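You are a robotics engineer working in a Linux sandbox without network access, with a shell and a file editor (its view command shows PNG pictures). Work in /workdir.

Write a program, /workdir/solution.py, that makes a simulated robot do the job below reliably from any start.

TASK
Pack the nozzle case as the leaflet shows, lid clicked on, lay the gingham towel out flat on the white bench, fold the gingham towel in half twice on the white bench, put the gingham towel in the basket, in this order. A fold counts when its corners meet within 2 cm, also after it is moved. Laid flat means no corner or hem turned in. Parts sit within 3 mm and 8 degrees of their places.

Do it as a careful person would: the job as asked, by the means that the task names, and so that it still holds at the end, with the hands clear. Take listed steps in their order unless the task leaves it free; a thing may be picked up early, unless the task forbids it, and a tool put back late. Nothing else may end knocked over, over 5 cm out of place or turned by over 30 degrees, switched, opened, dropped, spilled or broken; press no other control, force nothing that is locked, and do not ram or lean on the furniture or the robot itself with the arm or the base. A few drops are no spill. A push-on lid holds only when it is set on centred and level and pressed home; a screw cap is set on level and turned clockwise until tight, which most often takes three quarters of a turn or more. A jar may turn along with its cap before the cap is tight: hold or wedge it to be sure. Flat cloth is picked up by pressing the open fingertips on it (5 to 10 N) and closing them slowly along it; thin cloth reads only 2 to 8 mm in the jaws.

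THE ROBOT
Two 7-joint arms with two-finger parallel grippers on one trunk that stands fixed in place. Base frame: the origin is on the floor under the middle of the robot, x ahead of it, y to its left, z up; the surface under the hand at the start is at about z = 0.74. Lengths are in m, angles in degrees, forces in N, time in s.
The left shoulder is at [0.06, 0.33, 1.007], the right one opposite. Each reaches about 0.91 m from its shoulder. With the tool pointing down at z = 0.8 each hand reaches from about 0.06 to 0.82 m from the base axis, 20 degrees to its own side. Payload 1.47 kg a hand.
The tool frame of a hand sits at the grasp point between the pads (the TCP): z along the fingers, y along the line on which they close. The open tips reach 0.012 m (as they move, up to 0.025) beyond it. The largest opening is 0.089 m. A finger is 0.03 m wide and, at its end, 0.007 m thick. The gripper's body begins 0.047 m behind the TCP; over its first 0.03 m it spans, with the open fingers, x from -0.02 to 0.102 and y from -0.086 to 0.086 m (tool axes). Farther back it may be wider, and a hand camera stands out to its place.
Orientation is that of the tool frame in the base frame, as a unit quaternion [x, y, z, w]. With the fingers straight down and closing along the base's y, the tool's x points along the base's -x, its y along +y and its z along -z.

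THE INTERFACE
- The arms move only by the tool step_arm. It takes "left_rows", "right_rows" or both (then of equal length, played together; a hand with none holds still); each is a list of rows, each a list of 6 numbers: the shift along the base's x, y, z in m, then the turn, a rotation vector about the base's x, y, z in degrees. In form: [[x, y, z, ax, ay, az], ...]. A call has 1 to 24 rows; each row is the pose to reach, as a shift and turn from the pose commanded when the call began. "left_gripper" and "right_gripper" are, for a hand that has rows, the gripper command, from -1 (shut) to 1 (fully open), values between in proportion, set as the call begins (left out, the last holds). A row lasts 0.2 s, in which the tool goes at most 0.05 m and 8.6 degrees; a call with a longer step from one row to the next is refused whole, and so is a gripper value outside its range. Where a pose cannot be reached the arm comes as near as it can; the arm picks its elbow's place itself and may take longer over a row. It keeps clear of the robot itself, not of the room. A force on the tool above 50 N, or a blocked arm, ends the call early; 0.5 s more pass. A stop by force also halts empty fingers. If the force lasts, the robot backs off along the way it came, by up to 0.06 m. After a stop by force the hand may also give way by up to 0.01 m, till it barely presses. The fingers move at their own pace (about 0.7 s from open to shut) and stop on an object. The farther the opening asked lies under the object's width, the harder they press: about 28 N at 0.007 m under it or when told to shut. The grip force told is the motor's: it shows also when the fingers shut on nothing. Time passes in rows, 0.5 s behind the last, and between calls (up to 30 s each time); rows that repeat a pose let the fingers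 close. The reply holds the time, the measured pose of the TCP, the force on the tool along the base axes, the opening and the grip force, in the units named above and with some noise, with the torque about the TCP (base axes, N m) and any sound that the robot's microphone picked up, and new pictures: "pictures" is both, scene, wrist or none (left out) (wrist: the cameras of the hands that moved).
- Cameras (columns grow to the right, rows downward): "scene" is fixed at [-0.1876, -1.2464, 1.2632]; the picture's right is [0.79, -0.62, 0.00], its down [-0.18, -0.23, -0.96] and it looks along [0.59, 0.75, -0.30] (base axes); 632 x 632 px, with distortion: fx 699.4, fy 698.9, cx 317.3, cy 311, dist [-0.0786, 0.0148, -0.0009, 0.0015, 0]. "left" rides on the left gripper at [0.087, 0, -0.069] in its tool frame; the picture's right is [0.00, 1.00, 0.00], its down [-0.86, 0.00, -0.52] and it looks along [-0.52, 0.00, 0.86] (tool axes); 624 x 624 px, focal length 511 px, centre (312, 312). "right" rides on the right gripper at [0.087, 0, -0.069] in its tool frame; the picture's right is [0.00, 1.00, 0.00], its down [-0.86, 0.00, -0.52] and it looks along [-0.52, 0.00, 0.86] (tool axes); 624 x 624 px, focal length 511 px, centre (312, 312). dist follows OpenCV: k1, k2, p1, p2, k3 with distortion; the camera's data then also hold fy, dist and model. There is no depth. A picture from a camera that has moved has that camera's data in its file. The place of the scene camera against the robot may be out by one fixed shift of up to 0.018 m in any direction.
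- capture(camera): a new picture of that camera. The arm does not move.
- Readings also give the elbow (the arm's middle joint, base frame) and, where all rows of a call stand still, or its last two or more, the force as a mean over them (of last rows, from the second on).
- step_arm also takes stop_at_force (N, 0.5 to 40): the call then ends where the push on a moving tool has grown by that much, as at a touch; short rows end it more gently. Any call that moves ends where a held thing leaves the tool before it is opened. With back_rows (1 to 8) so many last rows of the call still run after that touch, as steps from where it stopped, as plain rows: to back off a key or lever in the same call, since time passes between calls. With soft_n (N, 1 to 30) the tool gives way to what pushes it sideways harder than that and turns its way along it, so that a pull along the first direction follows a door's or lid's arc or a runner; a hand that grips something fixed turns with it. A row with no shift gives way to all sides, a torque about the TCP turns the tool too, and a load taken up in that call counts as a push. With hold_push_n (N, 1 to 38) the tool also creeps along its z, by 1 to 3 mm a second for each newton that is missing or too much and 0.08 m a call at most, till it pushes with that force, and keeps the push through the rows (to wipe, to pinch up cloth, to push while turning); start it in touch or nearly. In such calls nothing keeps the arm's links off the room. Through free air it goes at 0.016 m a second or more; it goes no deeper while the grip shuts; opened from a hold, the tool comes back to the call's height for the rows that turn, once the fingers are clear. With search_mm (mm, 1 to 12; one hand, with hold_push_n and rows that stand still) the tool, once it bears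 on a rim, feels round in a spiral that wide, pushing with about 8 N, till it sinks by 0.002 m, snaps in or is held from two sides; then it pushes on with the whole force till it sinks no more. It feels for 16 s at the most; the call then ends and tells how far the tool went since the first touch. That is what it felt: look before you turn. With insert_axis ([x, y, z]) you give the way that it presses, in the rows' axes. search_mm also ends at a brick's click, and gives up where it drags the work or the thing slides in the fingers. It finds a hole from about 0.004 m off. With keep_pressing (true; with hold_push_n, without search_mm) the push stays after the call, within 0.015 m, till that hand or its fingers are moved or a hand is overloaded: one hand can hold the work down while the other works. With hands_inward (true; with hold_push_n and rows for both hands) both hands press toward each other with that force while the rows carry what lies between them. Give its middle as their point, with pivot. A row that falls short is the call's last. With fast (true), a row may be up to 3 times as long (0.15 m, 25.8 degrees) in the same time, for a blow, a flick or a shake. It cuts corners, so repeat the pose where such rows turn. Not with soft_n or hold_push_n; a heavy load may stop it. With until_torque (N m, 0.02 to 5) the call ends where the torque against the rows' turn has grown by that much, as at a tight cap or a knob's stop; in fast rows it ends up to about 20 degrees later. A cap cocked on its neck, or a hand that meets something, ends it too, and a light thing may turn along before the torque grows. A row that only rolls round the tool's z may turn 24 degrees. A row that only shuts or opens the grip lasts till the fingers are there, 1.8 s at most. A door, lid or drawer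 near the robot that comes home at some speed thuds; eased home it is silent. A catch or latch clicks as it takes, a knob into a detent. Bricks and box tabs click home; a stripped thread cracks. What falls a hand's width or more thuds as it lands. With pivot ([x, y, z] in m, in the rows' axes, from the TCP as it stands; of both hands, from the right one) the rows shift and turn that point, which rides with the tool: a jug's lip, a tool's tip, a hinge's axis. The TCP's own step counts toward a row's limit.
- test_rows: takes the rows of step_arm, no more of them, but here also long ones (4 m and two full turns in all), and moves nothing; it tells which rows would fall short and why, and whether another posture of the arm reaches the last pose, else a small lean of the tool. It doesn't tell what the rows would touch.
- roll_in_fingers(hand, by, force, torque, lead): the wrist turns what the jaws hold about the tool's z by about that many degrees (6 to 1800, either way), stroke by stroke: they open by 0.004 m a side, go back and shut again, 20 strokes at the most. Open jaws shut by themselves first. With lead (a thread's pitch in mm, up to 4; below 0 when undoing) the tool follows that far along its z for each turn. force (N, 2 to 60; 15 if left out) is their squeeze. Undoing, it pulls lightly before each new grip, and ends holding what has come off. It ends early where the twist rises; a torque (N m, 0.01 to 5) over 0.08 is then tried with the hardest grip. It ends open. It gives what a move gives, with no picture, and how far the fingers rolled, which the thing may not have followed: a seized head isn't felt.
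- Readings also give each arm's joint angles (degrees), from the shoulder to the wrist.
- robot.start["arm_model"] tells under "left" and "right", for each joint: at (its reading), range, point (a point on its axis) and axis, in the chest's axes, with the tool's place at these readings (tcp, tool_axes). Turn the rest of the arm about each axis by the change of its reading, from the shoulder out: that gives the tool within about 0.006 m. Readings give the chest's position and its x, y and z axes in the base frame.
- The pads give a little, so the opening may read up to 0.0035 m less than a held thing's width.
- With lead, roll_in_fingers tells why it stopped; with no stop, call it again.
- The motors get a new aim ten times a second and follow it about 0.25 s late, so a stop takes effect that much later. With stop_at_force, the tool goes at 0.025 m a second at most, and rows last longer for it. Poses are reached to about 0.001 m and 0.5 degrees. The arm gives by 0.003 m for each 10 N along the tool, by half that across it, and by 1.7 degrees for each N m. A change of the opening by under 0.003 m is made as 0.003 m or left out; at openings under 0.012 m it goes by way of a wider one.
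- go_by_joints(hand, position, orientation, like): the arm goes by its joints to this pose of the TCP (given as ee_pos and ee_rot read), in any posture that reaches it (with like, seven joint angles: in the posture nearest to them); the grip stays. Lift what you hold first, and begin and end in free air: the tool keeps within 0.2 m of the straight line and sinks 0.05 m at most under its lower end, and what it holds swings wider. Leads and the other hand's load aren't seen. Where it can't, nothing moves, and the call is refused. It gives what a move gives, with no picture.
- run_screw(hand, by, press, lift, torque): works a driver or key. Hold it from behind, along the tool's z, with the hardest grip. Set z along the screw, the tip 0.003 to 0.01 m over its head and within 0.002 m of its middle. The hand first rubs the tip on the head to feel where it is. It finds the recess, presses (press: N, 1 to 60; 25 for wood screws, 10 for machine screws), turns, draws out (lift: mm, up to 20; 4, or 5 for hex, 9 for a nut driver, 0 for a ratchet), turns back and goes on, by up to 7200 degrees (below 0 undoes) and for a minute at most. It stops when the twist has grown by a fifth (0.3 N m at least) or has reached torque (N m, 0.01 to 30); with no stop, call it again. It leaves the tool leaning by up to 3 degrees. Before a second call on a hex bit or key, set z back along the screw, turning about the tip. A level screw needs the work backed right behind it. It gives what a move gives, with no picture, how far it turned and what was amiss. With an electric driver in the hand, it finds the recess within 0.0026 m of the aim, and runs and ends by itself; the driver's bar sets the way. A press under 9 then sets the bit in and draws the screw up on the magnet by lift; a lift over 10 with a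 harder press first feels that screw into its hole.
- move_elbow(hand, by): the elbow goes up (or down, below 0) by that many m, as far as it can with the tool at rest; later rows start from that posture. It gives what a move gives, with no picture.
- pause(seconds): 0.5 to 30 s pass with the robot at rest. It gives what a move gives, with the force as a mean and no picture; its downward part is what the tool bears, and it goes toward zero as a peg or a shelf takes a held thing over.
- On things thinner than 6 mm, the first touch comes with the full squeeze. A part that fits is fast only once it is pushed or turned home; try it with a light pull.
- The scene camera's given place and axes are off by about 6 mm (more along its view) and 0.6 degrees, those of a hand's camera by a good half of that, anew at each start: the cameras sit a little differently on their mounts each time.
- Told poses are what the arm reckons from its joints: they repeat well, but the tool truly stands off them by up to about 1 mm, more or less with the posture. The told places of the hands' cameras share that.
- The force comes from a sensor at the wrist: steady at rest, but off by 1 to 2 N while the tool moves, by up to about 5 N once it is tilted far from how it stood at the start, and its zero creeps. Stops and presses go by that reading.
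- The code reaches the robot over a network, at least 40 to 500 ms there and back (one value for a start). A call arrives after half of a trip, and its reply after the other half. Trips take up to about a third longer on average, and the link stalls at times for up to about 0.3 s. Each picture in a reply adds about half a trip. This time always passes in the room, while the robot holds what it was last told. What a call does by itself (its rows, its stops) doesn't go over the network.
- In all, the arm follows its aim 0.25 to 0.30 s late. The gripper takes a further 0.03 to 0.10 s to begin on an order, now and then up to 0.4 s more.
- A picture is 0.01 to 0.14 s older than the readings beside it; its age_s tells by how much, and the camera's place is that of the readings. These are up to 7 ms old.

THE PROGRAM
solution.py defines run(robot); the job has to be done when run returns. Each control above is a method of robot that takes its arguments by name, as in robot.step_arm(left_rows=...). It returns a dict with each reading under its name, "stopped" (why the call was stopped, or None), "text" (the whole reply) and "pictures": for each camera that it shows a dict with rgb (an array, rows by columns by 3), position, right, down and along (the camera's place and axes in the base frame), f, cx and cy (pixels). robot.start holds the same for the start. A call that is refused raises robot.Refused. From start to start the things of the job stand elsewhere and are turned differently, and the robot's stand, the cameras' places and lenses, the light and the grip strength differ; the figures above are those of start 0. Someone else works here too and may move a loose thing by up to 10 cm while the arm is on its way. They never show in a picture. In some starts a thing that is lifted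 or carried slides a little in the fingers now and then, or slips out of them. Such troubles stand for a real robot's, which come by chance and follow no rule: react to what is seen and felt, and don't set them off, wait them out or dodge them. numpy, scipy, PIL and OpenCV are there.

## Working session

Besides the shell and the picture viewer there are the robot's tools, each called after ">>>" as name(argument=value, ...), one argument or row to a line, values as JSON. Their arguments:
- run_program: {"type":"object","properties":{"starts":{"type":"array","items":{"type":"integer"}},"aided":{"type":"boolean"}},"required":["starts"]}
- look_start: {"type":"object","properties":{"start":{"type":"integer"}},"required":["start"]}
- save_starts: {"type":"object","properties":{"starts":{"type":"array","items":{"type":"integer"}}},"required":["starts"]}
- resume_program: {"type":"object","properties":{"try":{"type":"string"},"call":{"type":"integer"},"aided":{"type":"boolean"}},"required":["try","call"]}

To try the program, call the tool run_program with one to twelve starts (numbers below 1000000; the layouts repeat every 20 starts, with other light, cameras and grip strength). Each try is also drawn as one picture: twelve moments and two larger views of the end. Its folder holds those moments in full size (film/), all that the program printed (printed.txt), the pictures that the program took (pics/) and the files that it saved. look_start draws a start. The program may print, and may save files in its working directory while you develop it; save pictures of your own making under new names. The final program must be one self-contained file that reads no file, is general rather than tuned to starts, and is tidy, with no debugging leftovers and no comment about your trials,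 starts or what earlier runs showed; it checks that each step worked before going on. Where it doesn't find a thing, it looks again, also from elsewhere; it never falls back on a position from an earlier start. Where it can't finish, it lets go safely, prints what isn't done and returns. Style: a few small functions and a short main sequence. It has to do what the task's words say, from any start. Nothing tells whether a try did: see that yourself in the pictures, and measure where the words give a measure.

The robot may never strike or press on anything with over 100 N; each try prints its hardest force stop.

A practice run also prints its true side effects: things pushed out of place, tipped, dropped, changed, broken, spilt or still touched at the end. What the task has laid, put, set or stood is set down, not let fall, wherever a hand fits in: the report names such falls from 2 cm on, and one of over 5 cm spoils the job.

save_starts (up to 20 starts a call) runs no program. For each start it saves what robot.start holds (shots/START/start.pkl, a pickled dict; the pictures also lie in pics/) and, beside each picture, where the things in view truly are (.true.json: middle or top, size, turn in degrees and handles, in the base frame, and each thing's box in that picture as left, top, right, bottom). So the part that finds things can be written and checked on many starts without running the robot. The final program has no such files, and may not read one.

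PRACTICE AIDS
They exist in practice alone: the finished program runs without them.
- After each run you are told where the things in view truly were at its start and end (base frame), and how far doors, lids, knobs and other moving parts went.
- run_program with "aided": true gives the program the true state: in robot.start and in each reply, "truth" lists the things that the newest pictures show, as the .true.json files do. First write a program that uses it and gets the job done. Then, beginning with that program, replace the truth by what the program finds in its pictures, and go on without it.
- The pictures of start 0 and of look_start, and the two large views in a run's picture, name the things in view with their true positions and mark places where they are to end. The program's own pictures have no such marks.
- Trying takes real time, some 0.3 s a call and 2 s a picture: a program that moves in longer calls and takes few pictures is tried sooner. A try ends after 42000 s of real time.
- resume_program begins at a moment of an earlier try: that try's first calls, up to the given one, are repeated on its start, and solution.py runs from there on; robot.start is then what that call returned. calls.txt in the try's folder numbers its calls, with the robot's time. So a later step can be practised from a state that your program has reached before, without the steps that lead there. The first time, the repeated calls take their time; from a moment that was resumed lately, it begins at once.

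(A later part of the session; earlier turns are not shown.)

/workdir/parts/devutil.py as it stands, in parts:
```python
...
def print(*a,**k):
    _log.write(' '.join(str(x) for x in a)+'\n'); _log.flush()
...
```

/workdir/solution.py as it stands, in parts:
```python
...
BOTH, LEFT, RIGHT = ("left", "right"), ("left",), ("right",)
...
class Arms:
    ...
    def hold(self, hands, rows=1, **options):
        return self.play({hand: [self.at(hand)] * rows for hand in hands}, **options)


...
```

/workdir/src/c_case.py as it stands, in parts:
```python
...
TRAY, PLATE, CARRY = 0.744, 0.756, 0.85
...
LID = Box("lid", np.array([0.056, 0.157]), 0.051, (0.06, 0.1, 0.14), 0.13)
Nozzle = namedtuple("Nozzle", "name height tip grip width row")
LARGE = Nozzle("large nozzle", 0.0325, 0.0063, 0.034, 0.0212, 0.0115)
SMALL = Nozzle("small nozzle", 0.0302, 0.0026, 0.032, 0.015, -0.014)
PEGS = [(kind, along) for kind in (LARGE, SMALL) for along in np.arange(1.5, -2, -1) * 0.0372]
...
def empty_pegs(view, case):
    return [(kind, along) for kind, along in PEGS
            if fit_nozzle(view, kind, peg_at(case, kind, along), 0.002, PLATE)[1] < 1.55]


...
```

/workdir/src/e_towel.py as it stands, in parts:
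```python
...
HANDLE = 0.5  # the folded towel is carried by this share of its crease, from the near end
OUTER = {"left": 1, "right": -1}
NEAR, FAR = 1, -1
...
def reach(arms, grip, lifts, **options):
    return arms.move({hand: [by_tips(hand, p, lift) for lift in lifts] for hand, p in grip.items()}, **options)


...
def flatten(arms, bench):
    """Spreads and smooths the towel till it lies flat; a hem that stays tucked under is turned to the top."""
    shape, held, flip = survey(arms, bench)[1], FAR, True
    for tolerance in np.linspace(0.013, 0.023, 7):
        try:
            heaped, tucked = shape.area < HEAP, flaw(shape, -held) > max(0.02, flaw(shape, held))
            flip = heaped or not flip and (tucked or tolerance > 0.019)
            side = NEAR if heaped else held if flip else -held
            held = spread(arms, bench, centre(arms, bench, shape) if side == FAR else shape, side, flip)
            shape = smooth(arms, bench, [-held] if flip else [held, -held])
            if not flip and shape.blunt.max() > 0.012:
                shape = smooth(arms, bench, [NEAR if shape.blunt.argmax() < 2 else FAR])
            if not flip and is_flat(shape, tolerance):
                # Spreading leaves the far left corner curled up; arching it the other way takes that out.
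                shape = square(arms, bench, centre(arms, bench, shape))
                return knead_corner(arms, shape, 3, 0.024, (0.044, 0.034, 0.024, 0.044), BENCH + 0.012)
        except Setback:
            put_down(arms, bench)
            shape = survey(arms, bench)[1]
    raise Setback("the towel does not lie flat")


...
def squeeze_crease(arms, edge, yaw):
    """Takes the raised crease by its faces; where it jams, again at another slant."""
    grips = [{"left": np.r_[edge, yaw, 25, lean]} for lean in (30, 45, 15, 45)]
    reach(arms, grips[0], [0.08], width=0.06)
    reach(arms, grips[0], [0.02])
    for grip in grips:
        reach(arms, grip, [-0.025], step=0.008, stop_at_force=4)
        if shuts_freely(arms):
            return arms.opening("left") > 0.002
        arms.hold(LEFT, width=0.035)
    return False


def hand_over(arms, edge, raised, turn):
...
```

View /workdir/v/a.png

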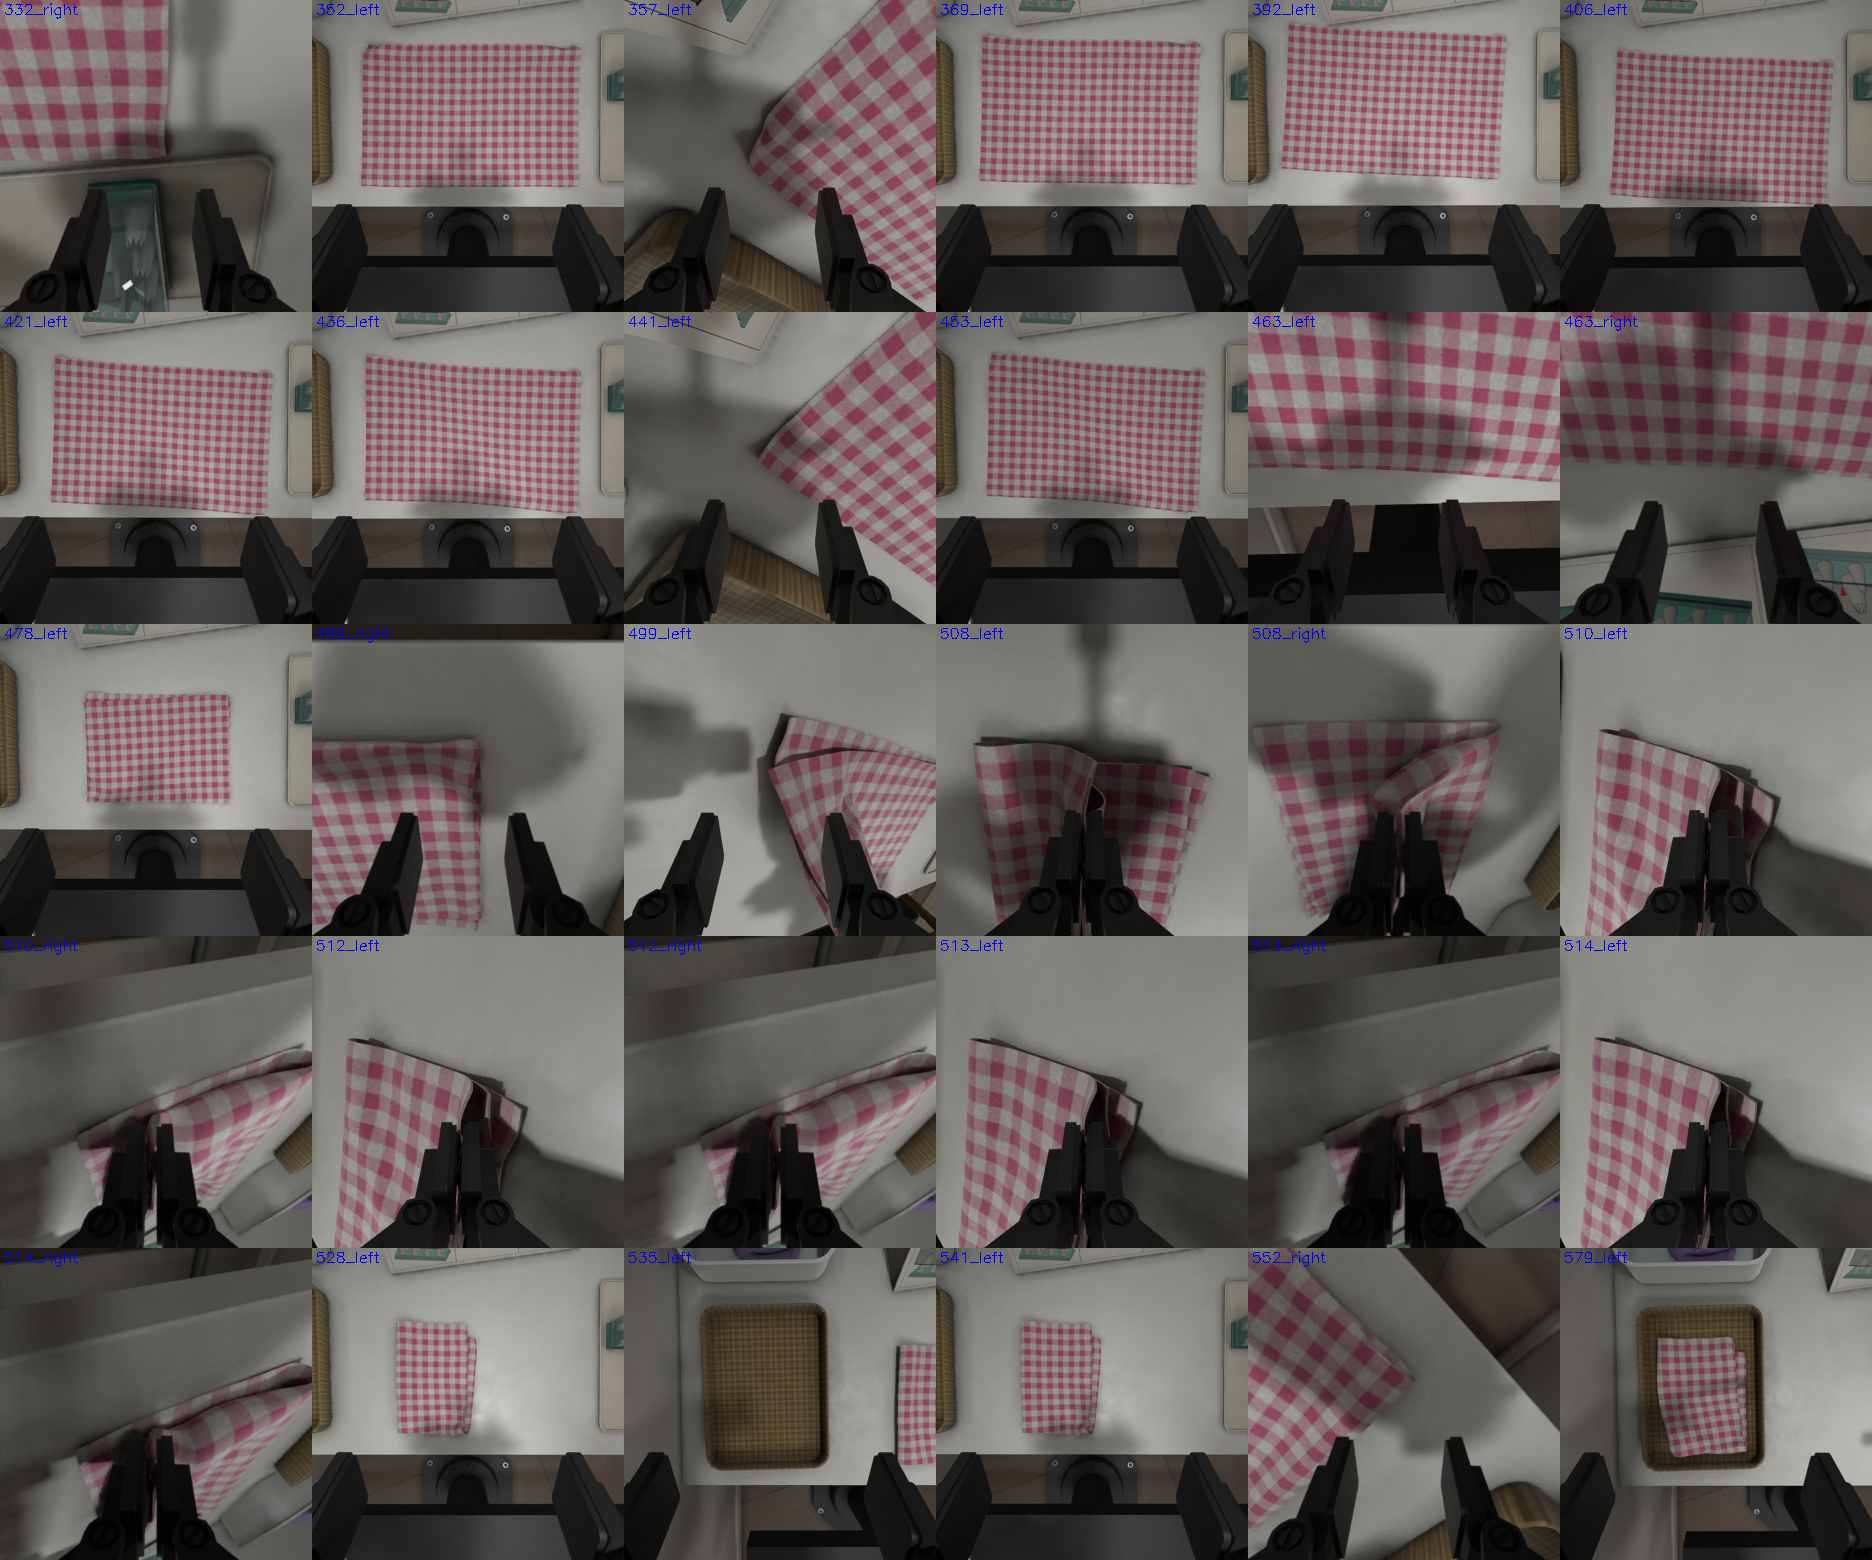

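```bash
cd /workdir; cp -r src src_bak_148; python3 - <<'E'
def edit(p,pairs):
    s=open(p).read()
    for a,b in pairs:
        assert s.count(a)==1,a
        s=s.replace(a,b)
    open(p,'w').write(s)
edit('src/c_case.py',[
('"name height tip grip width row")','"name height tip grip width row seated")  # seated: least tip score on a peg'),
('0.0212, 0.0115)','0.0212, 0.0115, 1.55)'),
('0.015, -0.014)','0.015, -0.014, 1.8)'),
('0.002, PLATE)[1] < 1.55]','0.002, PLATE)[1] < kind.seated]')])
edit('src/e_towel.py',[
('''        arms.hold(LEFT, width=0.035)
    return False
''','''        arms.hold(LEFT, width=0.035)
    reach(arms, grips[-1], [0.03], step=0.015)
    return False
'''),
('OUTER = {"left": 1','PATIENCE = 1350  # seconds after which the towel is not spread anew\nOUTER = {"left": 1'),
('''    for tolerance in np.linspace(0.013, 0.023, 7):
''','''    for tolerance in np.linspace(0.013, 0.023, 7):
        if arms.last["time_s"] > PATIENCE:
            break
''')])
E
python3 build.py; diff final_148.py solution.py; awk 'length>120' solution.py; python3 -m pyflakes solution.py 2>&1 | head; python3 -c "exec(open('solution.py').read()); print(SMALL,LARGE)"; cp solution.py final_149.py
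```

```text
1311 lines
238,240c238,240
< Nozzle = namedtuple("Nozzle", "name height tip grip width row")
< LARGE = Nozzle("large nozzle", 0.0325, 0.0063, 0.034, 0.0212, 0.0115)
< SMALL = Nozzle("small nozzle", 0.0302, 0.0026, 0.032, 0.015, -0.014)
---
> Nozzle = namedtuple("Nozzle", "name height tip grip width row seated")  # seated: least tip score on a peg
> LARGE = Nozzle("large nozzle", 0.0325, 0.0063, 0.034, 0.0212, 0.0115, 1.55)
> SMALL = Nozzle("small nozzle", 0.0302, 0.0026, 0.032, 0.015, -0.014, 1.8)
323c323
<             if fit_nozzle(view, kind, peg_at(case, kind, along), 0.002, PLATE)[1] < 1.55]
---
>             if fit_nozzle(view, kind, peg_at(case, kind, along), 0.002, PLATE)[1] < kind.seated]
664a665
> PATIENCE = 1350  # seconds after which the towel is not spread anew
976a978,979
>         if arms.last["time_s"] > PATIENCE:
>             break
1218a1222
>     reach(arms, grips[-1], [0.03], step=0.015)
python3.13: No module named pyflakes
Nozzle(name='small nozzle', height=0.0302, tip=0.0026, grip=0.032, width=0.015, row=-0.014, seated=1.8) Nozzle(name='large nozzle', height=0.0325, tip=0.0063, grip=0.034, width=0.0212, row=0.0115, seated=1.55)
```

>>> run_program(
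  starts=[3056,3057,3058,3059,3060,3061,3062,3063,3064,3065,3066,3067],
)

```text
start 3056: the program ran to its end; ended at 876 s after 479 calls; force stops 0; side effects: none; picture: runs/149_start3056/film.png
truly, at the start (base frame, m): nozzle case middle [0.601, -0.38, 0.76], turned -90.0 degrees; large piping nozzle middle [0.516, -0.316, 0.764], turned -90.0 degrees; large piping nozzle middle [0.451, -0.359, 0.764], turned -90.0 degrees; large piping nozzle middle [0.516, -0.402, 0.764], turned -90.0 degrees; large piping nozzle middle [0.451, -0.445, 0.764], turned -90.0 degrees; small piping nozzle middle [0.451, -0.316, 0.759], turned -90.0 degrees; small piping nozzle middle [0.516, -0.359, 0.759], turned -90.0 degrees; small piping nozzle middle [0.451, -0.402, 0.759], turned -90.0 degrees; small piping nozzle middle [0.516, -0.445, 0.759], turned -90.0 degrees; nozzle case lid middle [0.686, -0.38, 0.769], turned -90.0 degrees; gingham towel middle [0.554, -0.027, 0.762], its own corners [[0.541, -0.003, 0.741], [0.623, -0.15, 0.745], [0.474, -0.132, 0.741], [0.517, 0.143, 0.761]], 21% lying open; white bench top [0.696, -0.005, 0.74], turned -90.0 degrees; draining tray middle [0.561, -0.38, 0.744], turned -90.0 degrees
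truly, at the end (base frame, m): nozzle case middle [0.61, -0.383, 0.76], turned -89.0 degrees; large piping nozzle middle [0.621, -0.327, 0.776], turned -89.0 degrees; large piping nozzle middle [0.622, -0.401, 0.776], turned -85.0 degrees; large piping nozzle middle [0.621, -0.364, 0.776], turned -85.0 degrees; large piping nozzle middle [0.622, -0.438, 0.776], turned -89.0 degrees; small piping nozzle middle [0.595, -0.327, 0.771], turned -89.0 degrees; small piping nozzle middle [0.596, -0.365, 0.771], turned -89.0 degrees; small piping nozzle middle [0.596, -0.401, 0.771], turned -89.0 degrees; small piping nozzle middle [0.596, -0.439, 0.771], turned -89.0 degrees; nozzle case lid middle [0.61, -0.383, 0.776], turned -89.0 degrees; gingham towel middle [0.528, 0.371, 0.749], its own corners [[0.624, 0.276, 0.751], [0.628, 0.281, 0.755], [0.62, 0.282, 0.746], [0.619, 0.277, 0.749]], 26% lying open; white bench top [0.696, -0.005, 0.74], turned -90.0 degrees; basket top [0.541, 0.351, 0.745], turned -99.0 degrees; draining tray middle [0.564, -0.385, 0.744], turned -89.0 degrees; basket middle [0.541, 0.351, 0.762], turned -99.0 degrees; nozzle leaflet middle [0.901, -0.041, 0.873], turned -83.0 degrees
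The case is packed and shut, and the towel lies folded in the basket.

start 3057: the program ran to its end; ended at 743 s after 472 calls; force stops 0; side effects: none; picture: runs/149_start3057/film.png
truly, at the start (base frame, m): nozzle case middle [0.552, -0.269, 0.76], turned -89.0 degrees; large piping nozzle middle [0.466, -0.206, 0.764], turned -89.0 degrees; large piping nozzle middle [0.402, -0.25, 0.764], turned -89.0 degrees; large piping nozzle middle [0.467, -0.292, 0.764], turned -89.0 degrees; large piping nozzle middle [0.403, -0.336, 0.764], turned -89.0 degrees; small piping nozzle middle [0.401, -0.207, 0.759], turned -89.0 degrees; small piping nozzle middle [0.467, -0.249, 0.759], turned -89.0 degrees; small piping nozzle middle [0.402, -0.293, 0.759], turned -89.0 degrees; small piping nozzle middle [0.468, -0.335, 0.759], turned -89.0 degrees; nozzle case lid middle [0.637, -0.268, 0.769], turned -89.0 degrees; gingham towel middle [0.504, 0.073, 0.762], its own corners [[0.491, 0.097, 0.741], [0.573, -0.05, 0.745], [0.424, -0.032, 0.741], [0.467, 0.243, 0.761]], 21% lying open; white bench top [0.646, 0.095, 0.74], turned -90.0 degrees; draining tray middle [0.512, -0.27, 0.744], turned -89.0 degrees; basket middle [0.499, 0.455, 0.762], turned -88.0 degrees
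truly, at the end (base frame, m): nozzle case middle [0.558, -0.268, 0.76], turned -89.0 degrees; large piping nozzle middle [0.568, -0.211, 0.776], turned -90.0 degrees; large piping nozzle middle [0.569, -0.248, 0.776], turned -91.0 degrees; large piping nozzle middle [0.57, -0.285, 0.776], turned -86.0 degrees; large piping nozzle middle [0.571, -0.323, 0.776], turned -90.0 degrees; small piping nozzle middle [0.542, -0.212, 0.771], turned -89.0 degrees; small piping nozzle middle [0.544, -0.286, 0.771], turned -89.0 degrees; small piping nozzle middle [0.545, -0.324, 0.771], turned -89.0 degrees; small piping nozzle middle [0.543, -0.25, 0.771], turned -89.0 degrees; nozzle case lid middle [0.558, -0.268, 0.776], turned -89.0 degrees; gingham towel middle [0.482, 0.47, 0.75], its own corners [[0.597, 0.402, 0.752], [0.598, 0.41, 0.753], [0.592, 0.407, 0.746], [0.592, 0.402, 0.749]], 25% lying open; white bench top [0.646, 0.095, 0.74], turned -90.0 degrees; basket top [0.498, 0.456, 0.745], turned -88.0 degrees; draining tray middle [0.515, -0.27, 0.744], turned -89.0 degrees; basket middle [0.498, 0.456, 0.762], turned -88.0 degrees
The case is packed and shut, and the towel lies folded in the basket.

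start 3058: the program ran to its end; ended at 624 s after 381 calls; force stops 0; side effects: none; picture: runs/149_start3058/film.png
truly, at the start (base frame, m): nozzle case middle [0.45, -0.24, 0.76], turned -89.0 degrees; large piping nozzle middle [0.365, -0.176, 0.764], turned -89.0 degrees; large piping nozzle middle [0.3, -0.22, 0.764], turned -89.0 degrees; large piping nozzle middle [0.366, -0.262, 0.764], turned -89.0 degrees; large piping nozzle middle [0.301, -0.306, 0.764], turned -89.0 degrees; small piping nozzle middle [0.3, -0.177, 0.759], turned -89.0 degrees; small piping nozzle middle [0.365, -0.219, 0.759], turned -89.0 degrees; small piping nozzle middle [0.301, -0.263, 0.759], turned -89.0 degrees; small piping nozzle middle [0.366, -0.305, 0.759], turned -89.0 degrees; nozzle case lid middle [0.535, -0.239, 0.769], turned -89.0 degrees; gingham towel middle [0.404, 0.123, 0.762], its own corners [[0.391, 0.147, 0.741], [0.473, 0.0, 0.745], [0.324, 0.018, 0.741], [0.367, 0.293, 0.761]], 21% lying open; white bench top [0.546, 0.145, 0.74], turned -90.0 degrees; basket top [0.413, 0.528, 0.745], turned -89.0 degrees; nozzle leaflet middle [0.714, 0.114, 0.873], turned -99.0 degrees; draining tray middle [0.41, -0.24, 0.744], turned -89.0 degrees
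truly, at the end (base frame, m): nozzle case middle [0.453, -0.236, 0.76], turned -89.0 degrees; large piping nozzle middle [0.464, -0.18, 0.776], turned -84.0 degrees; nozzle case lid middle [0.453, -0.236, 0.776], turned -89.0 degrees; gingham towel middle [0.397, 0.545, 0.749], its own corners [[0.51, 0.473, 0.752], [0.513, 0.478, 0.755], [0.507, 0.476, 0.749], [0.505, 0.467, 0.752]], 26% lying open; basket top [0.413, 0.528, 0.745], turned -89.0 degrees; draining tray middle [0.412, -0.24, 0.744], turned -89.0 degrees; nozzle leaflet middle [0.714, 0.114, 0.873], turned -99.0 degrees; basket middle [0.413, 0.528, 0.762], turned -89.0 degrees
The case is packed and shut, and the towel lies folded in the basket.

start 3059: the program ran to its end; ended at 736 s after 384 calls; force stops 0; side effects: none; picture: runs/149_start3059/film.png
truly, at the start (base frame, m): nozzle case middle [0.5, -0.282, 0.76], turned -89.0 degrees; large piping nozzle middle [0.414, -0.219, 0.764], turned -89.0 degrees; large piping nozzle middle [0.35, -0.263, 0.764], turned -89.0 degrees; large piping nozzle middle [0.416, -0.305, 0.764], turned -89.0 degrees; large piping nozzle middle [0.352, -0.349, 0.764], turned -89.0 degrees; small piping nozzle middle [0.349, -0.22, 0.759], turned -89.0 degrees; small piping nozzle middle [0.415, -0.262, 0.759], turned -89.0 degrees; small piping nozzle middle [0.351, -0.306, 0.759], turned -89.0 degrees; small piping nozzle middle [0.417, -0.348, 0.759], turned -89.0 degrees; nozzle case lid middle [0.585, -0.281, 0.769], turned -89.0 degrees; gingham towel middle [0.454, 0.073, 0.762], its own corners [[0.441, 0.097, 0.741], [0.523, -0.05, 0.745], [0.374, -0.032, 0.741], [0.417, 0.243, 0.761]], 21% lying open; white bench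 top [0.596, 0.095, 0.74], turned -90.0 degrees; basket top [0.451, 0.504, 0.745], turned -91.0 degrees; draining tray middle [0.46, -0.283, 0.744], turned -89.0 degrees; nozzle leaflet middle [0.786, 0.125, 0.873], turned -101.0 degrees
truly, at the end (base frame, m): nozzle case middle [0.506, -0.281, 0.76], turned -89.0 degrees; large piping nozzle middle [0.516, -0.225, 0.776], turned -85.0 degrees; large piping nozzle middle [0.517, -0.262, 0.776], turned -86.0 degrees; large piping nozzle middle [0.519, -0.337, 0.776], turned -89.0 degrees; large piping nozzle middle [0.518, -0.299, 0.776], turned -87.0 degrees; small piping nozzle middle [0.491, -0.264, 0.771], turned -89.0 degrees; small piping nozzle middle [0.492, -0.3, 0.771], turned -89.0 degrees; small piping nozzle middle [0.493, -0.337, 0.771], turned -89.0 degrees; nozzle case lid middle [0.506, -0.281, 0.776], turned -89.0 degrees; gingham towel middle [0.442, 0.504, 0.749], its own corners [[0.555, 0.427, 0.752], [0.553, 0.436, 0.753], [0.555, 0.429, 0.746], [0.555, 0.427, 0.75]], 25% lying open; white bench top [0.596, 0.095, 0.74], turned -90.0 degrees; basket top [0.451, 0.504, 0.745], turned -91.0 degrees; draining tray middle [0.463, -0.282, 0.744], turned -89.0 degrees; basket middle [0.451, 0.504, 0.762], turned -91.0 degrees; nozzle leaflet middle [0.786, 0.125, 0.873], turned -101.0 degrees
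The case is packed and shut, and the towel lies folded in the basket.

start 3060: the program ran to its end; ended at 697 s after 390 calls; force stops 0; side effects: none; picture: runs/149_start3060/film.png
truly, at the start (base frame, m): nozzle case middle [0.501, -0.333, 0.76], turned -76.0 degrees; large piping nozzle middle [0.403, -0.291, 0.764], turned -76.0 degrees; large piping nozzle middle [0.35, -0.348, 0.764], turned -76.0 degrees; large piping nozzle middle [0.424, -0.374, 0.764], turned -76.0 degrees; large piping nozzle middle [0.371, -0.431, 0.764], turned -76.0 degrees; small piping nozzle middle [0.34, -0.306, 0.759], turned -76.0 degrees; small piping nozzle middle [0.413, -0.332, 0.759], turned -76.0 degrees; small piping nozzle middle [0.361, -0.39, 0.759], turned -76.0 degrees; small piping nozzle middle [0.434, -0.416, 0.759], turned -76.0 degrees; nozzle case lid middle [0.584, -0.312, 0.769], turned -76.0 degrees; gingham towel middle [0.454, 0.023, 0.762], its own corners [[0.441, 0.047, 0.741], [0.523, -0.1, 0.745], [0.374, -0.082, 0.741], [0.417, 0.193, 0.761]], 21% lying open; white bench top [0.596, 0.045, 0.74], turned -90.0 degrees; basket top [0.435, 0.471, 0.745], turned -93.0 degrees; draining tray middle [0.462, -0.342, 0.744], turned -76.0 degrees; nozzle leaflet middle [0.783, 0.086, 0.873], turned -85.0 degrees
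truly, at the end (base frame, m): nozzle case middle [0.51, -0.329, 0.76], turned -76.0 degrees; large piping nozzle middle [0.516, -0.308, 0.776], turned -67.0 degrees; large piping nozzle middle [0.507, -0.272, 0.776], turned -75.0 degrees; large piping nozzle middle [0.535, -0.38, 0.776], turned -76.0 degrees; large piping nozzle middle [0.525, -0.343, 0.776], turned -79.0 degrees; small piping nozzle middle [0.482, -0.278, 0.771], turned -76.0 degrees; small piping nozzle middle [0.51, -0.386, 0.771], turned -76.0 degrees; small piping nozzle middle [0.501, -0.35, 0.771], turned -76.0 degrees; small piping nozzle middle [0.492, -0.315, 0.771], turned -76.0 degrees; nozzle case lid middle [0.51, -0.329, 0.776], turned -76.0 degrees; gingham towel middle [0.423, 0.479, 0.749], its own corners [[0.524, 0.391, 0.757], [0.522, 0.4, 0.763], [0.53, 0.396, 0.749], [0.527, 0.394, 0.756]], 26% lying open; white bench top [0.596, 0.045, 0.74], turned -90.0 degrees; basket top [0.435, 0.471, 0.745], turned -93.0 degrees; draining tray middle [0.467, -0.342, 0.744], turned -76.0 degrees; basket middle [0.435, 0.471, 0.762], turned -93.0 degrees; nozzle leaflet middle [0.783, 0.086, 0.873], turned -85.0 degrees
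The case is packed and shut, and the towel lies folded in the basket.

start 3061: the program ran to its end; ended at 658 s after 376 calls; force stops 0; side effects: none; picture: runs/149_start3061/film.png
truly, at the start (base frame, m): nozzle case middle [0.554, -0.339, 0.76], turned -91.0 degrees; large piping nozzle middle [0.471, -0.272, 0.764], turned -91.0 degrees; large piping nozzle middle [0.405, -0.314, 0.764], turned -91.0 degrees; large piping nozzle middle [0.469, -0.358, 0.764], turned -91.0 degrees; large piping nozzle middle [0.402, -0.4, 0.764], turned -91.0 degrees; small piping nozzle middle [0.406, -0.271, 0.759], turned -91.0 degrees; small piping nozzle middle [0.47, -0.315, 0.759], turned -91.0 degrees; small piping nozzle middle [0.404, -0.357, 0.759], turned -91.0 degrees; small piping nozzle middle [0.467, -0.401, 0.759], turned -91.0 degrees; nozzle case lid middle [0.639, -0.341, 0.769], turned -91.0 degrees; gingham towel middle [0.504, 0.023, 0.762], its own corners [[0.491, 0.047, 0.741], [0.573, -0.1, 0.745], [0.424, -0.082, 0.741], [0.467, 0.193, 0.761]], 21% lying open; white bench top [0.646, 0.045, 0.74], turned -90.0 degrees; basket top [0.504, 0.457, 0.745], turned -90.0 degrees; draining tray middle [0.514, -0.338, 0.744], turned -91.0 degrees
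truly, at the end (base frame, m): nozzle case middle [0.562, -0.339, 0.76], turned -92.0 degrees; large piping nozzle middle [0.576, -0.283, 0.776], turned -91.0 degrees; large piping nozzle middle [0.574, -0.32, 0.776], turned -88.0 degrees; large piping nozzle middle [0.573, -0.357, 0.776], turned -89.0 degrees; large piping nozzle middle [0.572, -0.395, 0.776], turned -92.0 degrees; small piping nozzle middle [0.547, -0.357, 0.771], turned -90.0 degrees; small piping nozzle middle [0.549, -0.283, 0.771], turned -92.0 degrees; small piping nozzle middle [0.546, -0.395, 0.771], turned -92.0 degrees; small piping nozzle middle [0.549, -0.32, 0.771], turned -92.0 degrees; nozzle case lid middle [0.562, -0.339, 0.776], turned -92.0 degrees; gingham towel middle [0.49, 0.47, 0.75], its own corners [[0.595, 0.389, 0.75], [0.597, 0.394, 0.752], [0.593, 0.397, 0.746], [0.591, 0.389, 0.748]], 25% lying open; white bench top [0.646, 0.045, 0.74], turned -90.0 degrees; basket top [0.504, 0.457, 0.745], turned -90.0 degrees; draining tray middle [0.519, -0.338, 0.744], turned -91.0 degrees; basket middle [0.504, 0.457, 0.762], turned -90.0 degrees; nozzle leaflet middle [0.842, 0.038, 0.873], turned -80.0 degrees
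The case is packed and shut, and the towel lies folded in the basket.

start 3062: the program ran to its end; ended at 741 s after 463 calls; force stops 0; side effects: none; picture: runs/149_start3062/film.png
truly, at the start (base frame, m): nozzle case middle [0.554, -0.355, 0.76], turned -86.0 degrees; large piping nozzle middle [0.465, -0.297, 0.764], turned -86.0 degrees; large piping nozzle middle [0.403, -0.344, 0.764], turned -86.0 degrees; large piping nozzle middle [0.471, -0.382, 0.764], turned -86.0 degrees; large piping nozzle middle [0.409, -0.43, 0.764], turned -86.0 degrees; small piping nozzle middle [0.4, -0.301, 0.759], turned -86.0 degrees; small piping nozzle middle [0.468, -0.34, 0.759], turned -86.0 degrees; small piping nozzle middle [0.406, -0.387, 0.759], turned -86.0 degrees; small piping nozzle middle [0.474, -0.425, 0.759], turned -86.0 degrees; nozzle case lid middle [0.639, -0.349, 0.769], turned -86.0 degrees; gingham towel middle [0.504, 0.023, 0.762], its own corners [[0.491, 0.047, 0.741], [0.573, -0.1, 0.745], [0.424, -0.082, 0.741], [0.467, 0.193, 0.761]], 21% lying open; white bench top [0.646, 0.045, 0.74], turned -90.0 degrees; draining tray middle [0.515, -0.358, 0.744], turned -86.0 degrees
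truly, at the end (base frame, m): nozzle case middle [0.564, -0.354, 0.76], turned -86.0 degrees; large piping nozzle middle [0.572, -0.297, 0.776], turned -88.0 degrees; large piping nozzle middle [0.574, -0.334, 0.776], turned -81.0 degrees; large piping nozzle middle [0.577, -0.37, 0.776], turned -86.0 degrees; large piping nozzle middle [0.58, -0.408, 0.776], turned -85.0 degrees; small piping nozzle middle [0.546, -0.299, 0.771], turned -86.0 degrees; small piping nozzle middle [0.549, -0.336, 0.771], turned -85.0 degrees; small piping nozzle middle [0.554, -0.409, 0.771], turned -86.0 degrees; small piping nozzle middle [0.55, -0.373, 0.771], turned -86.0 degrees; nozzle case lid middle [0.564, -0.354, 0.776], turned -86.0 degrees; gingham towel middle [0.474, 0.407, 0.749], its own corners [[0.593, 0.344, 0.753], [0.597, 0.351, 0.754], [0.591, 0.348, 0.746], [0.593, 0.341, 0.751]], 26% lying open; white bench top [0.646, 0.045, 0.74], turned -90.0 degrees; basket top [0.489, 0.397, 0.745], turned -79.0 degrees; draining tray middle [0.519, -0.358, 0.744], turned -86.0 degrees; basket middle [0.489, 0.397, 0.762], turned -79.0 degrees
The case is packed and shut, and the towel lies folded in the basket.

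start 3063: the program ran to its end; ended at 894 s after 487 calls; force stops 0; side effects: nz towel is still touched; picture: runs/149_start3063/film.png
truly, at the start (base frame, m): nozzle case middle [0.501, -0.38, 0.76], turned -90.0 degrees; large piping nozzle middle [0.416, -0.316, 0.764], turned -90.0 degrees; large piping nozzle middle [0.351, -0.359, 0.764], turned -90.0 degrees; large piping nozzle middle [0.416, -0.402, 0.764], turned -90.0 degrees; large piping nozzle middle [0.351, -0.445, 0.764], turned -90.0 degrees; small piping nozzle middle [0.351, -0.316, 0.759], turned -90.0 degrees; small piping nozzle middle [0.416, -0.359, 0.759], turned -90.0 degrees; small piping nozzle middle [0.351, -0.402, 0.759], turned -90.0 degrees; small piping nozzle middle [0.416, -0.445, 0.759], turned -90.0 degrees; nozzle case lid middle [0.586, -0.38, 0.769], turned -90.0 degrees; gingham towel middle [0.454, -0.027, 0.762], its own corners [[0.441, -0.003, 0.741], [0.523, -0.15, 0.745], [0.374, -0.132, 0.741], [0.417, 0.143, 0.761]], 21% lying open; white bench top [0.596, -0.005, 0.74], turned -90.0 degrees; basket top [0.452, 0.423, 0.745], turned -82.0 degrees; draining tray middle [0.461, -0.38, 0.744], turned -90.0 degrees
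truly, at the end (base frame, m): nozzle case middle [0.508, -0.38, 0.76], turned -90.0 degrees; large piping nozzle middle [0.519, -0.323, 0.776], turned -86.0 degrees; large piping nozzle middle [0.519, -0.36, 0.776], turned -88.0 degrees; large piping nozzle middle [0.52, -0.435, 0.776], turned -90.0 degrees; large piping nozzle middle [0.519, -0.397, 0.776], turned -88.0 degrees; small piping nozzle middle [0.494, -0.361, 0.771], turned -89.0 degrees; small piping nozzle middle [0.493, -0.398, 0.771], turned -90.0 degrees; small piping nozzle middle [0.494, -0.325, 0.771], turned -89.0 degrees; small piping nozzle middle [0.494, -0.435, 0.771], turned -90.0 degrees; nozzle case lid middle [0.508, -0.38, 0.776], turned -90.0 degrees; gingham towel middle [0.426, 0.192, 0.749], its own corners [[0.459, 0.063, 0.749], [0.469, 0.067, 0.75], [0.465, 0.065, 0.743], [0.464, 0.063, 0.748]], 23% lying open; white bench top [0.596, -0.005, 0.74], turned -90.0 degrees; basket middle [0.453, 0.43, 0.762], turned -83.0 degrees; purple t-shirt middle [0.779, 0.4, 0.776], its own corners (two of the hem, then the upper outer ends) [[0.787, 0.321, 0.745], [0.777, 0.393, 0.745], [0.877, 0.452, 0.745], [0.705, 0.343, 0.745]], the middle of its top edge [0.801, 0.485, 0.749], 20% lying open; nozzle leaflet middle [0.792, 0.028, 0.873], turned -95.0 degrees; washing tub middle [0.789, 0.398, 0.782], turned 2.0 degrees
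Stopped: stopped in row 1 (left hand): the arm was blocked (forearm on something outside); the commanded pose is now the measured one. Not done: put it in the basket.

start 3064: the program ran to its end; ended at 770 s after 405 calls; force stops 0; side effects: none; picture: runs/149_start3064/film.png
truly, at the start (base frame, m): nozzle case middle [0.503, -0.43, 0.76], turned -88.0 degrees; large piping nozzle middle [0.416, -0.369, 0.764], turned -88.0 degrees; large piping nozzle middle [0.353, -0.414, 0.764], turned -88.0 degrees; large piping nozzle middle [0.419, -0.455, 0.764], turned -88.0 degrees; large piping nozzle middle [0.356, -0.5, 0.764], turned -88.0 degrees; small piping nozzle middle [0.351, -0.371, 0.759], turned -88.0 degrees; small piping nozzle middle [0.418, -0.412, 0.759], turned -88.0 degrees; small piping nozzle middle [0.354, -0.457, 0.759], turned -88.0 degrees; small piping nozzle middle [0.421, -0.498, 0.759], turned -88.0 degrees; nozzle case lid middle [0.588, -0.427, 0.769], turned -88.0 degrees; gingham towel middle [0.454, -0.077, 0.762], its own corners [[0.441, -0.052, 0.741], [0.523, -0.2, 0.745], [0.374, -0.182, 0.741], [0.417, 0.093, 0.761]], 21% lying open; white bench top [0.596, -0.055, 0.74], turned -90.0 degrees; draining tray middle [0.463, -0.432, 0.744], turned -88.0 degrees; nozzle leaflet middle [0.756, -0.03, 0.873], turned -81.0 degrees
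truly, at the end (base frame, m): nozzle case middle [0.512, -0.431, 0.76], turned -89.0 degrees; large piping nozzle middle [0.523, -0.375, 0.776], turned -92.0 degrees; large piping nozzle middle [0.523, -0.412, 0.776], turned -87.0 degrees; large piping nozzle middle [0.524, -0.449, 0.776], turned -84.0 degrees; large piping nozzle middle [0.524, -0.487, 0.776], turned -87.0 degrees; small piping nozzle middle [0.497, -0.376, 0.771], turned -88.0 degrees; small piping nozzle middle [0.498, -0.45, 0.771], turned -88.0 degrees; small piping nozzle middle [0.497, -0.414, 0.771], turned -88.0 degrees; small piping nozzle middle [0.498, -0.487, 0.771], turned -88.0 degrees; nozzle case lid middle [0.512, -0.431, 0.776], turned -89.0 degrees; gingham towel middle [0.471, 0.354, 0.749], its own corners [[0.587, 0.284, 0.753], [0.587, 0.29, 0.754], [0.59, 0.289, 0.746], [0.59, 0.286, 0.753]], 26% lying open; white bench top [0.596, -0.055, 0.74], turned -90.0 degrees; basket top [0.484, 0.351, 0.745], turned -87.0 degrees; nozzle leaflet middle [0.756, -0.03, 0.873], turned -81.0 degrees; draining tray middle [0.467, -0.433, 0.744], turned -88.0 degrees; basket middle [0.484, 0.351, 0.762], turned -87.0 degrees
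The case is packed and shut, and the towel lies folded in the basket.

start 3065: the program ran to its end; ended at 805 s after 508 calls; force stops 0; side effects: none; picture: runs/149_start3065/film.png
truly, at the start (base frame, m): nozzle case middle [0.551, -0.38, 0.76], turned -90.0 degrees; large piping nozzle middle [0.466, -0.316, 0.764], turned -90.0 degrees; large piping nozzle middle [0.401, -0.359, 0.764], turned -90.0 degrees; large piping nozzle middle [0.466, -0.402, 0.764], turned -90.0 degrees; large piping nozzle middle [0.401, -0.445, 0.764], turned -90.0 degrees; small piping nozzle middle [0.401, -0.316, 0.759], turned -90.0 degrees; small piping nozzle middle [0.466, -0.359, 0.759], turned -90.0 degrees; small piping nozzle middle [0.401, -0.402, 0.759], turned -90.0 degrees; small piping nozzle middle [0.466, -0.445, 0.759], turned -90.0 degrees; nozzle case lid middle [0.636, -0.38, 0.769], turned -90.0 degrees; gingham towel middle [0.504, -0.027, 0.762], its own corners [[0.491, -0.003, 0.741], [0.573, -0.15, 0.745], [0.424, -0.132, 0.741], [0.467, 0.143, 0.761]], 21% lying open; white bench top [0.646, -0.005, 0.74], turned -90.0 degrees; draining tray middle [0.511, -0.38, 0.744], turned -90.0 degrees; nozzle leaflet middle [0.816, -0.026, 0.873], turned -82.0 degrees
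truly, at the end (base frame, m): nozzle case middle [0.559, -0.375, 0.76], turned -90.0 degrees; large piping nozzle middle [0.57, -0.319, 0.776], turned -91.0 degrees; large piping nozzle middle [0.57, -0.356, 0.776], turned -86.0 degrees; large piping nozzle middle [0.57, -0.393, 0.776], turned -89.0 degrees; large piping nozzle middle [0.571, -0.431, 0.776], turned -89.0 degrees; small piping nozzle middle [0.544, -0.32, 0.771], turned -90.0 degrees; small piping nozzle middle [0.544, -0.356, 0.771], turned -89.0 degrees; small piping nozzle middle [0.545, -0.394, 0.771], turned -90.0 degrees; small piping nozzle middle [0.545, -0.43, 0.771], turned -90.0 degrees; nozzle case lid middle [0.559, -0.375, 0.776], turned -90.0 degrees; gingham towel middle [0.488, 0.421, 0.749], its own corners [[0.601, 0.346, 0.754], [0.601, 0.352, 0.755], [0.602, 0.35, 0.75], [0.602, 0.345, 0.752]], 26% lying open; white bench top [0.646, -0.005, 0.74], turned -90.0 degrees; basket top [0.498, 0.419, 0.745], turned -88.0 degrees; draining tray middle [0.514, -0.38, 0.744], turned -90.0 degrees; basket middle [0.498, 0.419, 0.762], turned -88.0 degrees; nozzle leaflet middle [0.816, -0.026, 0.873], turned -82.0 degrees
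The case is packed and shut, and the towel lies folded in the basket.

start 3066: the program ran to its end; ended at 640 s after 387 calls; force stops 0; side effects: none; picture: runs/149_start3066/film.png
truly, at the start (base frame, m): nozzle case middle [0.503, -0.208, 0.76], turned -94.0 degrees; large piping nozzle middle [0.423, -0.138, 0.764], turned -94.0 degrees; large piping nozzle middle [0.355, -0.177, 0.764], turned -94.0 degrees; large piping nozzle middle [0.417, -0.224, 0.764], turned -94.0 degrees; large piping nozzle middle [0.35, -0.263, 0.764], turned -94.0 degrees; small piping nozzle middle [0.358, -0.134, 0.759], turned -94.0 degrees; small piping nozzle middle [0.42, -0.181, 0.759], turned -94.0 degrees; small piping nozzle middle [0.352, -0.22, 0.759], turned -94.0 degrees; small piping nozzle middle [0.415, -0.267, 0.759], turned -94.0 degrees; nozzle case lid middle [0.588, -0.213, 0.769], turned -94.0 degrees; gingham towel middle [0.454, 0.123, 0.762], its own corners [[0.441, 0.147, 0.741], [0.523, 0.0, 0.745], [0.374, 0.018, 0.741], [0.417, 0.293, 0.761]], 21% lying open; white bench top [0.596, 0.145, 0.74], turned -90.0 degrees; nozzle leaflet middle [0.773, 0.165, 0.873], turned -100.0 degrees; draining tray middle [0.464, -0.205, 0.744], turned -94.0 degrees; basket middle [0.476, 0.564, 0.762], turned -90.0 degrees; purple t-shirt middle [0.787, 0.565, 0.776], its own corners (two of the hem, then the upper outer ends) [[0.798, 0.486, 0.745], [0.785, 0.558, 0.745], [0.884, 0.618, 0.745], [0.714, 0.506, 0.745]], the middle of its top edge [0.807, 0.65, 0.749], 21% lying open
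truly, at the end (base frame, m): nozzle case middle [0.51, -0.206, 0.76], turned -93.0 degrees; large piping nozzle middle [0.523, -0.188, 0.776], turned -88.0 degrees; large piping nozzle middle [0.525, -0.153, 0.776], turned -93.0 degrees; large piping nozzle middle [0.521, -0.225, 0.776], turned -92.0 degrees; large piping nozzle middle [0.519, -0.263, 0.776], turned -93.0 degrees; small piping nozzle middle [0.5, -0.15, 0.771], turned -93.0 degrees; small piping nozzle middle [0.495, -0.224, 0.771], turned -93.0 degrees; small piping nozzle middle [0.493, -0.261, 0.771], turned -93.0 degrees; small piping nozzle middle [0.497, -0.187, 0.771], turned -93.0 degrees; nozzle case lid middle [0.51, -0.206, 0.776], turned -93.0 degrees; gingham towel middle [0.465, 0.567, 0.749], its own corners [[0.576, 0.489, 0.75], [0.578, 0.494, 0.751], [0.575, 0.491, 0.746], [0.576, 0.488, 0.748]], 26% lying open; white bench top [0.596, 0.145, 0.74], turned -90.0 degrees; basket top [0.476, 0.564, 0.745], turned -90.0 degrees; draining tray middle [0.465, -0.206, 0.744], turned -94.0 degrees; basket middle [0.476, 0.564, 0.762], turned -90.0 degrees; nozzle leaflet middle [0.773, 0.165, 0.873], turned -100.0 degrees
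The case is packed and shut, and the towel lies folded in the basket.

start 3067: the program ran to its end; ended at 689 s after 381 calls; force stops 0; side effects: none; picture: runs/149_start3067/film.png
truly, at the start (base frame, m): nozzle case middle [0.501, -0.234, 0.76], turned -92.0 degrees; large piping nozzle middle [0.418, -0.167, 0.764], turned -92.0 degrees; large piping nozzle middle [0.352, -0.208, 0.764], turned -92.0 degrees; large piping nozzle middle [0.415, -0.253, 0.764], turned -92.0 degrees; large piping nozzle middle [0.349, -0.294, 0.764], turned -92.0 degrees; small piping nozzle middle [0.353, -0.165, 0.759], turned -92.0 degrees; small piping nozzle middle [0.417, -0.21, 0.759], turned -92.0 degrees; small piping nozzle middle [0.35, -0.251, 0.759], turned -92.0 degrees; small piping nozzle middle [0.414, -0.296, 0.759], turned -92.0 degrees; nozzle case lid middle [0.586, -0.237, 0.769], turned -92.0 degrees; gingham towel middle [0.454, 0.123, 0.762], its own corners [[0.441, 0.147, 0.741], [0.523, 0.0, 0.745], [0.374, 0.018, 0.741], [0.417, 0.293, 0.761]], 21% lying open; white bench top [0.596, 0.145, 0.74], turned -90.0 degrees; draining tray middle [0.461, -0.233, 0.744], turned -92.0 degrees; nozzle leaflet middle [0.778, 0.161, 0.873], turned -90.0 degrees; basket middle [0.471, 0.506, 0.762], turned -98.0 degrees
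truly, at the end (base frame, m): nozzle case middle [0.507, -0.234, 0.76], turned -92.0 degrees; large piping nozzle middle [0.521, -0.178, 0.776], turned -93.0 degrees; large piping nozzle middle [0.52, -0.215, 0.776], turned -92.0 degrees; large piping nozzle middle [0.518, -0.251, 0.776], turned -91.0 degrees; large piping nozzle middle [0.517, -0.29, 0.776], turned -92.0 degrees; small piping nozzle middle [0.494, -0.215, 0.771], turned -92.0 degrees; small piping nozzle middle [0.492, -0.252, 0.771], turned -92.0 degrees; small piping nozzle middle [0.495, -0.178, 0.771], turned -92.0 degrees; small piping nozzle middle [0.491, -0.289, 0.771], turned -92.0 degrees; nozzle case lid middle [0.507, -0.234, 0.776], turned -92.0 degrees; gingham towel middle [0.465, 0.511, 0.749], its own corners [[0.562, 0.419, 0.754], [0.565, 0.424, 0.755], [0.567, 0.423, 0.747], [0.567, 0.42, 0.754]], 26% lying open; white bench top [0.596, 0.145, 0.74], turned -90.0 degrees; basket top [0.471, 0.506, 0.745], turned -98.0 degrees; draining tray middle [0.465, -0.232, 0.744], turned -92.0 degrees; basket middle [0.471, 0.506, 0.762], turned -98.0 degrees; nozzle leaflet middle [0.778, 0.161, 0.873], turned -90.0 degrees
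The case is packed and shut, and the towel lies folded in the basket.
```

```bash
cd /workdir; python3 - <<'E'
import cv2,numpy as np,glob
ims=[]
for s in (3058,3059):
  F=sorted(glob.glob(f'runs/149_start{s}/pics/*_right.png')); F=[f for f in F if int(f.split('/')[-1][:3])<185][-4:]
  for f in F:
    im=cv2.resize(cv2.imread(f),(468,468),interpolation=cv2.INTER_AREA); cv2.putText(im,f[-23:-19]+' '+f[-13:-4],(3,14),0,.5,(255,0,0),1); ims.append(im)
cv2.imwrite('v/b.png',np.vstack([np.hstack(ims[i:i+4]) for i in range(0,len(ims),4)]))
E
tail -40 runs/149_start3063/calls.txt | tr '\n' ';' | sed 's/ s step_arm//g'; echo; ls runs/149_start3063/pics | tail -12
```

```text
448 808.6;449 810.6;450 812.5;451 814.2;452 816.5;453 818.3;454 819.7;455 822.6;456 824.1;457 825.4;458 826.9;459 832.9;460 834.8;461 836.8;462 838.0;463 840.1;464 842.8;465 844.3;466 850.1;467 851.5;468 852.9;469 854.0;470 860.7;471 861.9;472 863.8;473 864.9;474 870.8;475 872.0;476 874.1;477 875.2;478 876.4;479 877.8;480 880.6;481 881.9;482 883.0;483 884.5;484 887.9;485 889.0;486 890.9 s move_elbow;487 893.9;
431_left.json
431_left.png
436_left.json
436_left.png
447_right.json
447_right.png
487_left.json
487_left.png
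497_left.json
497_left.png
507_right.json
507_right.png
```

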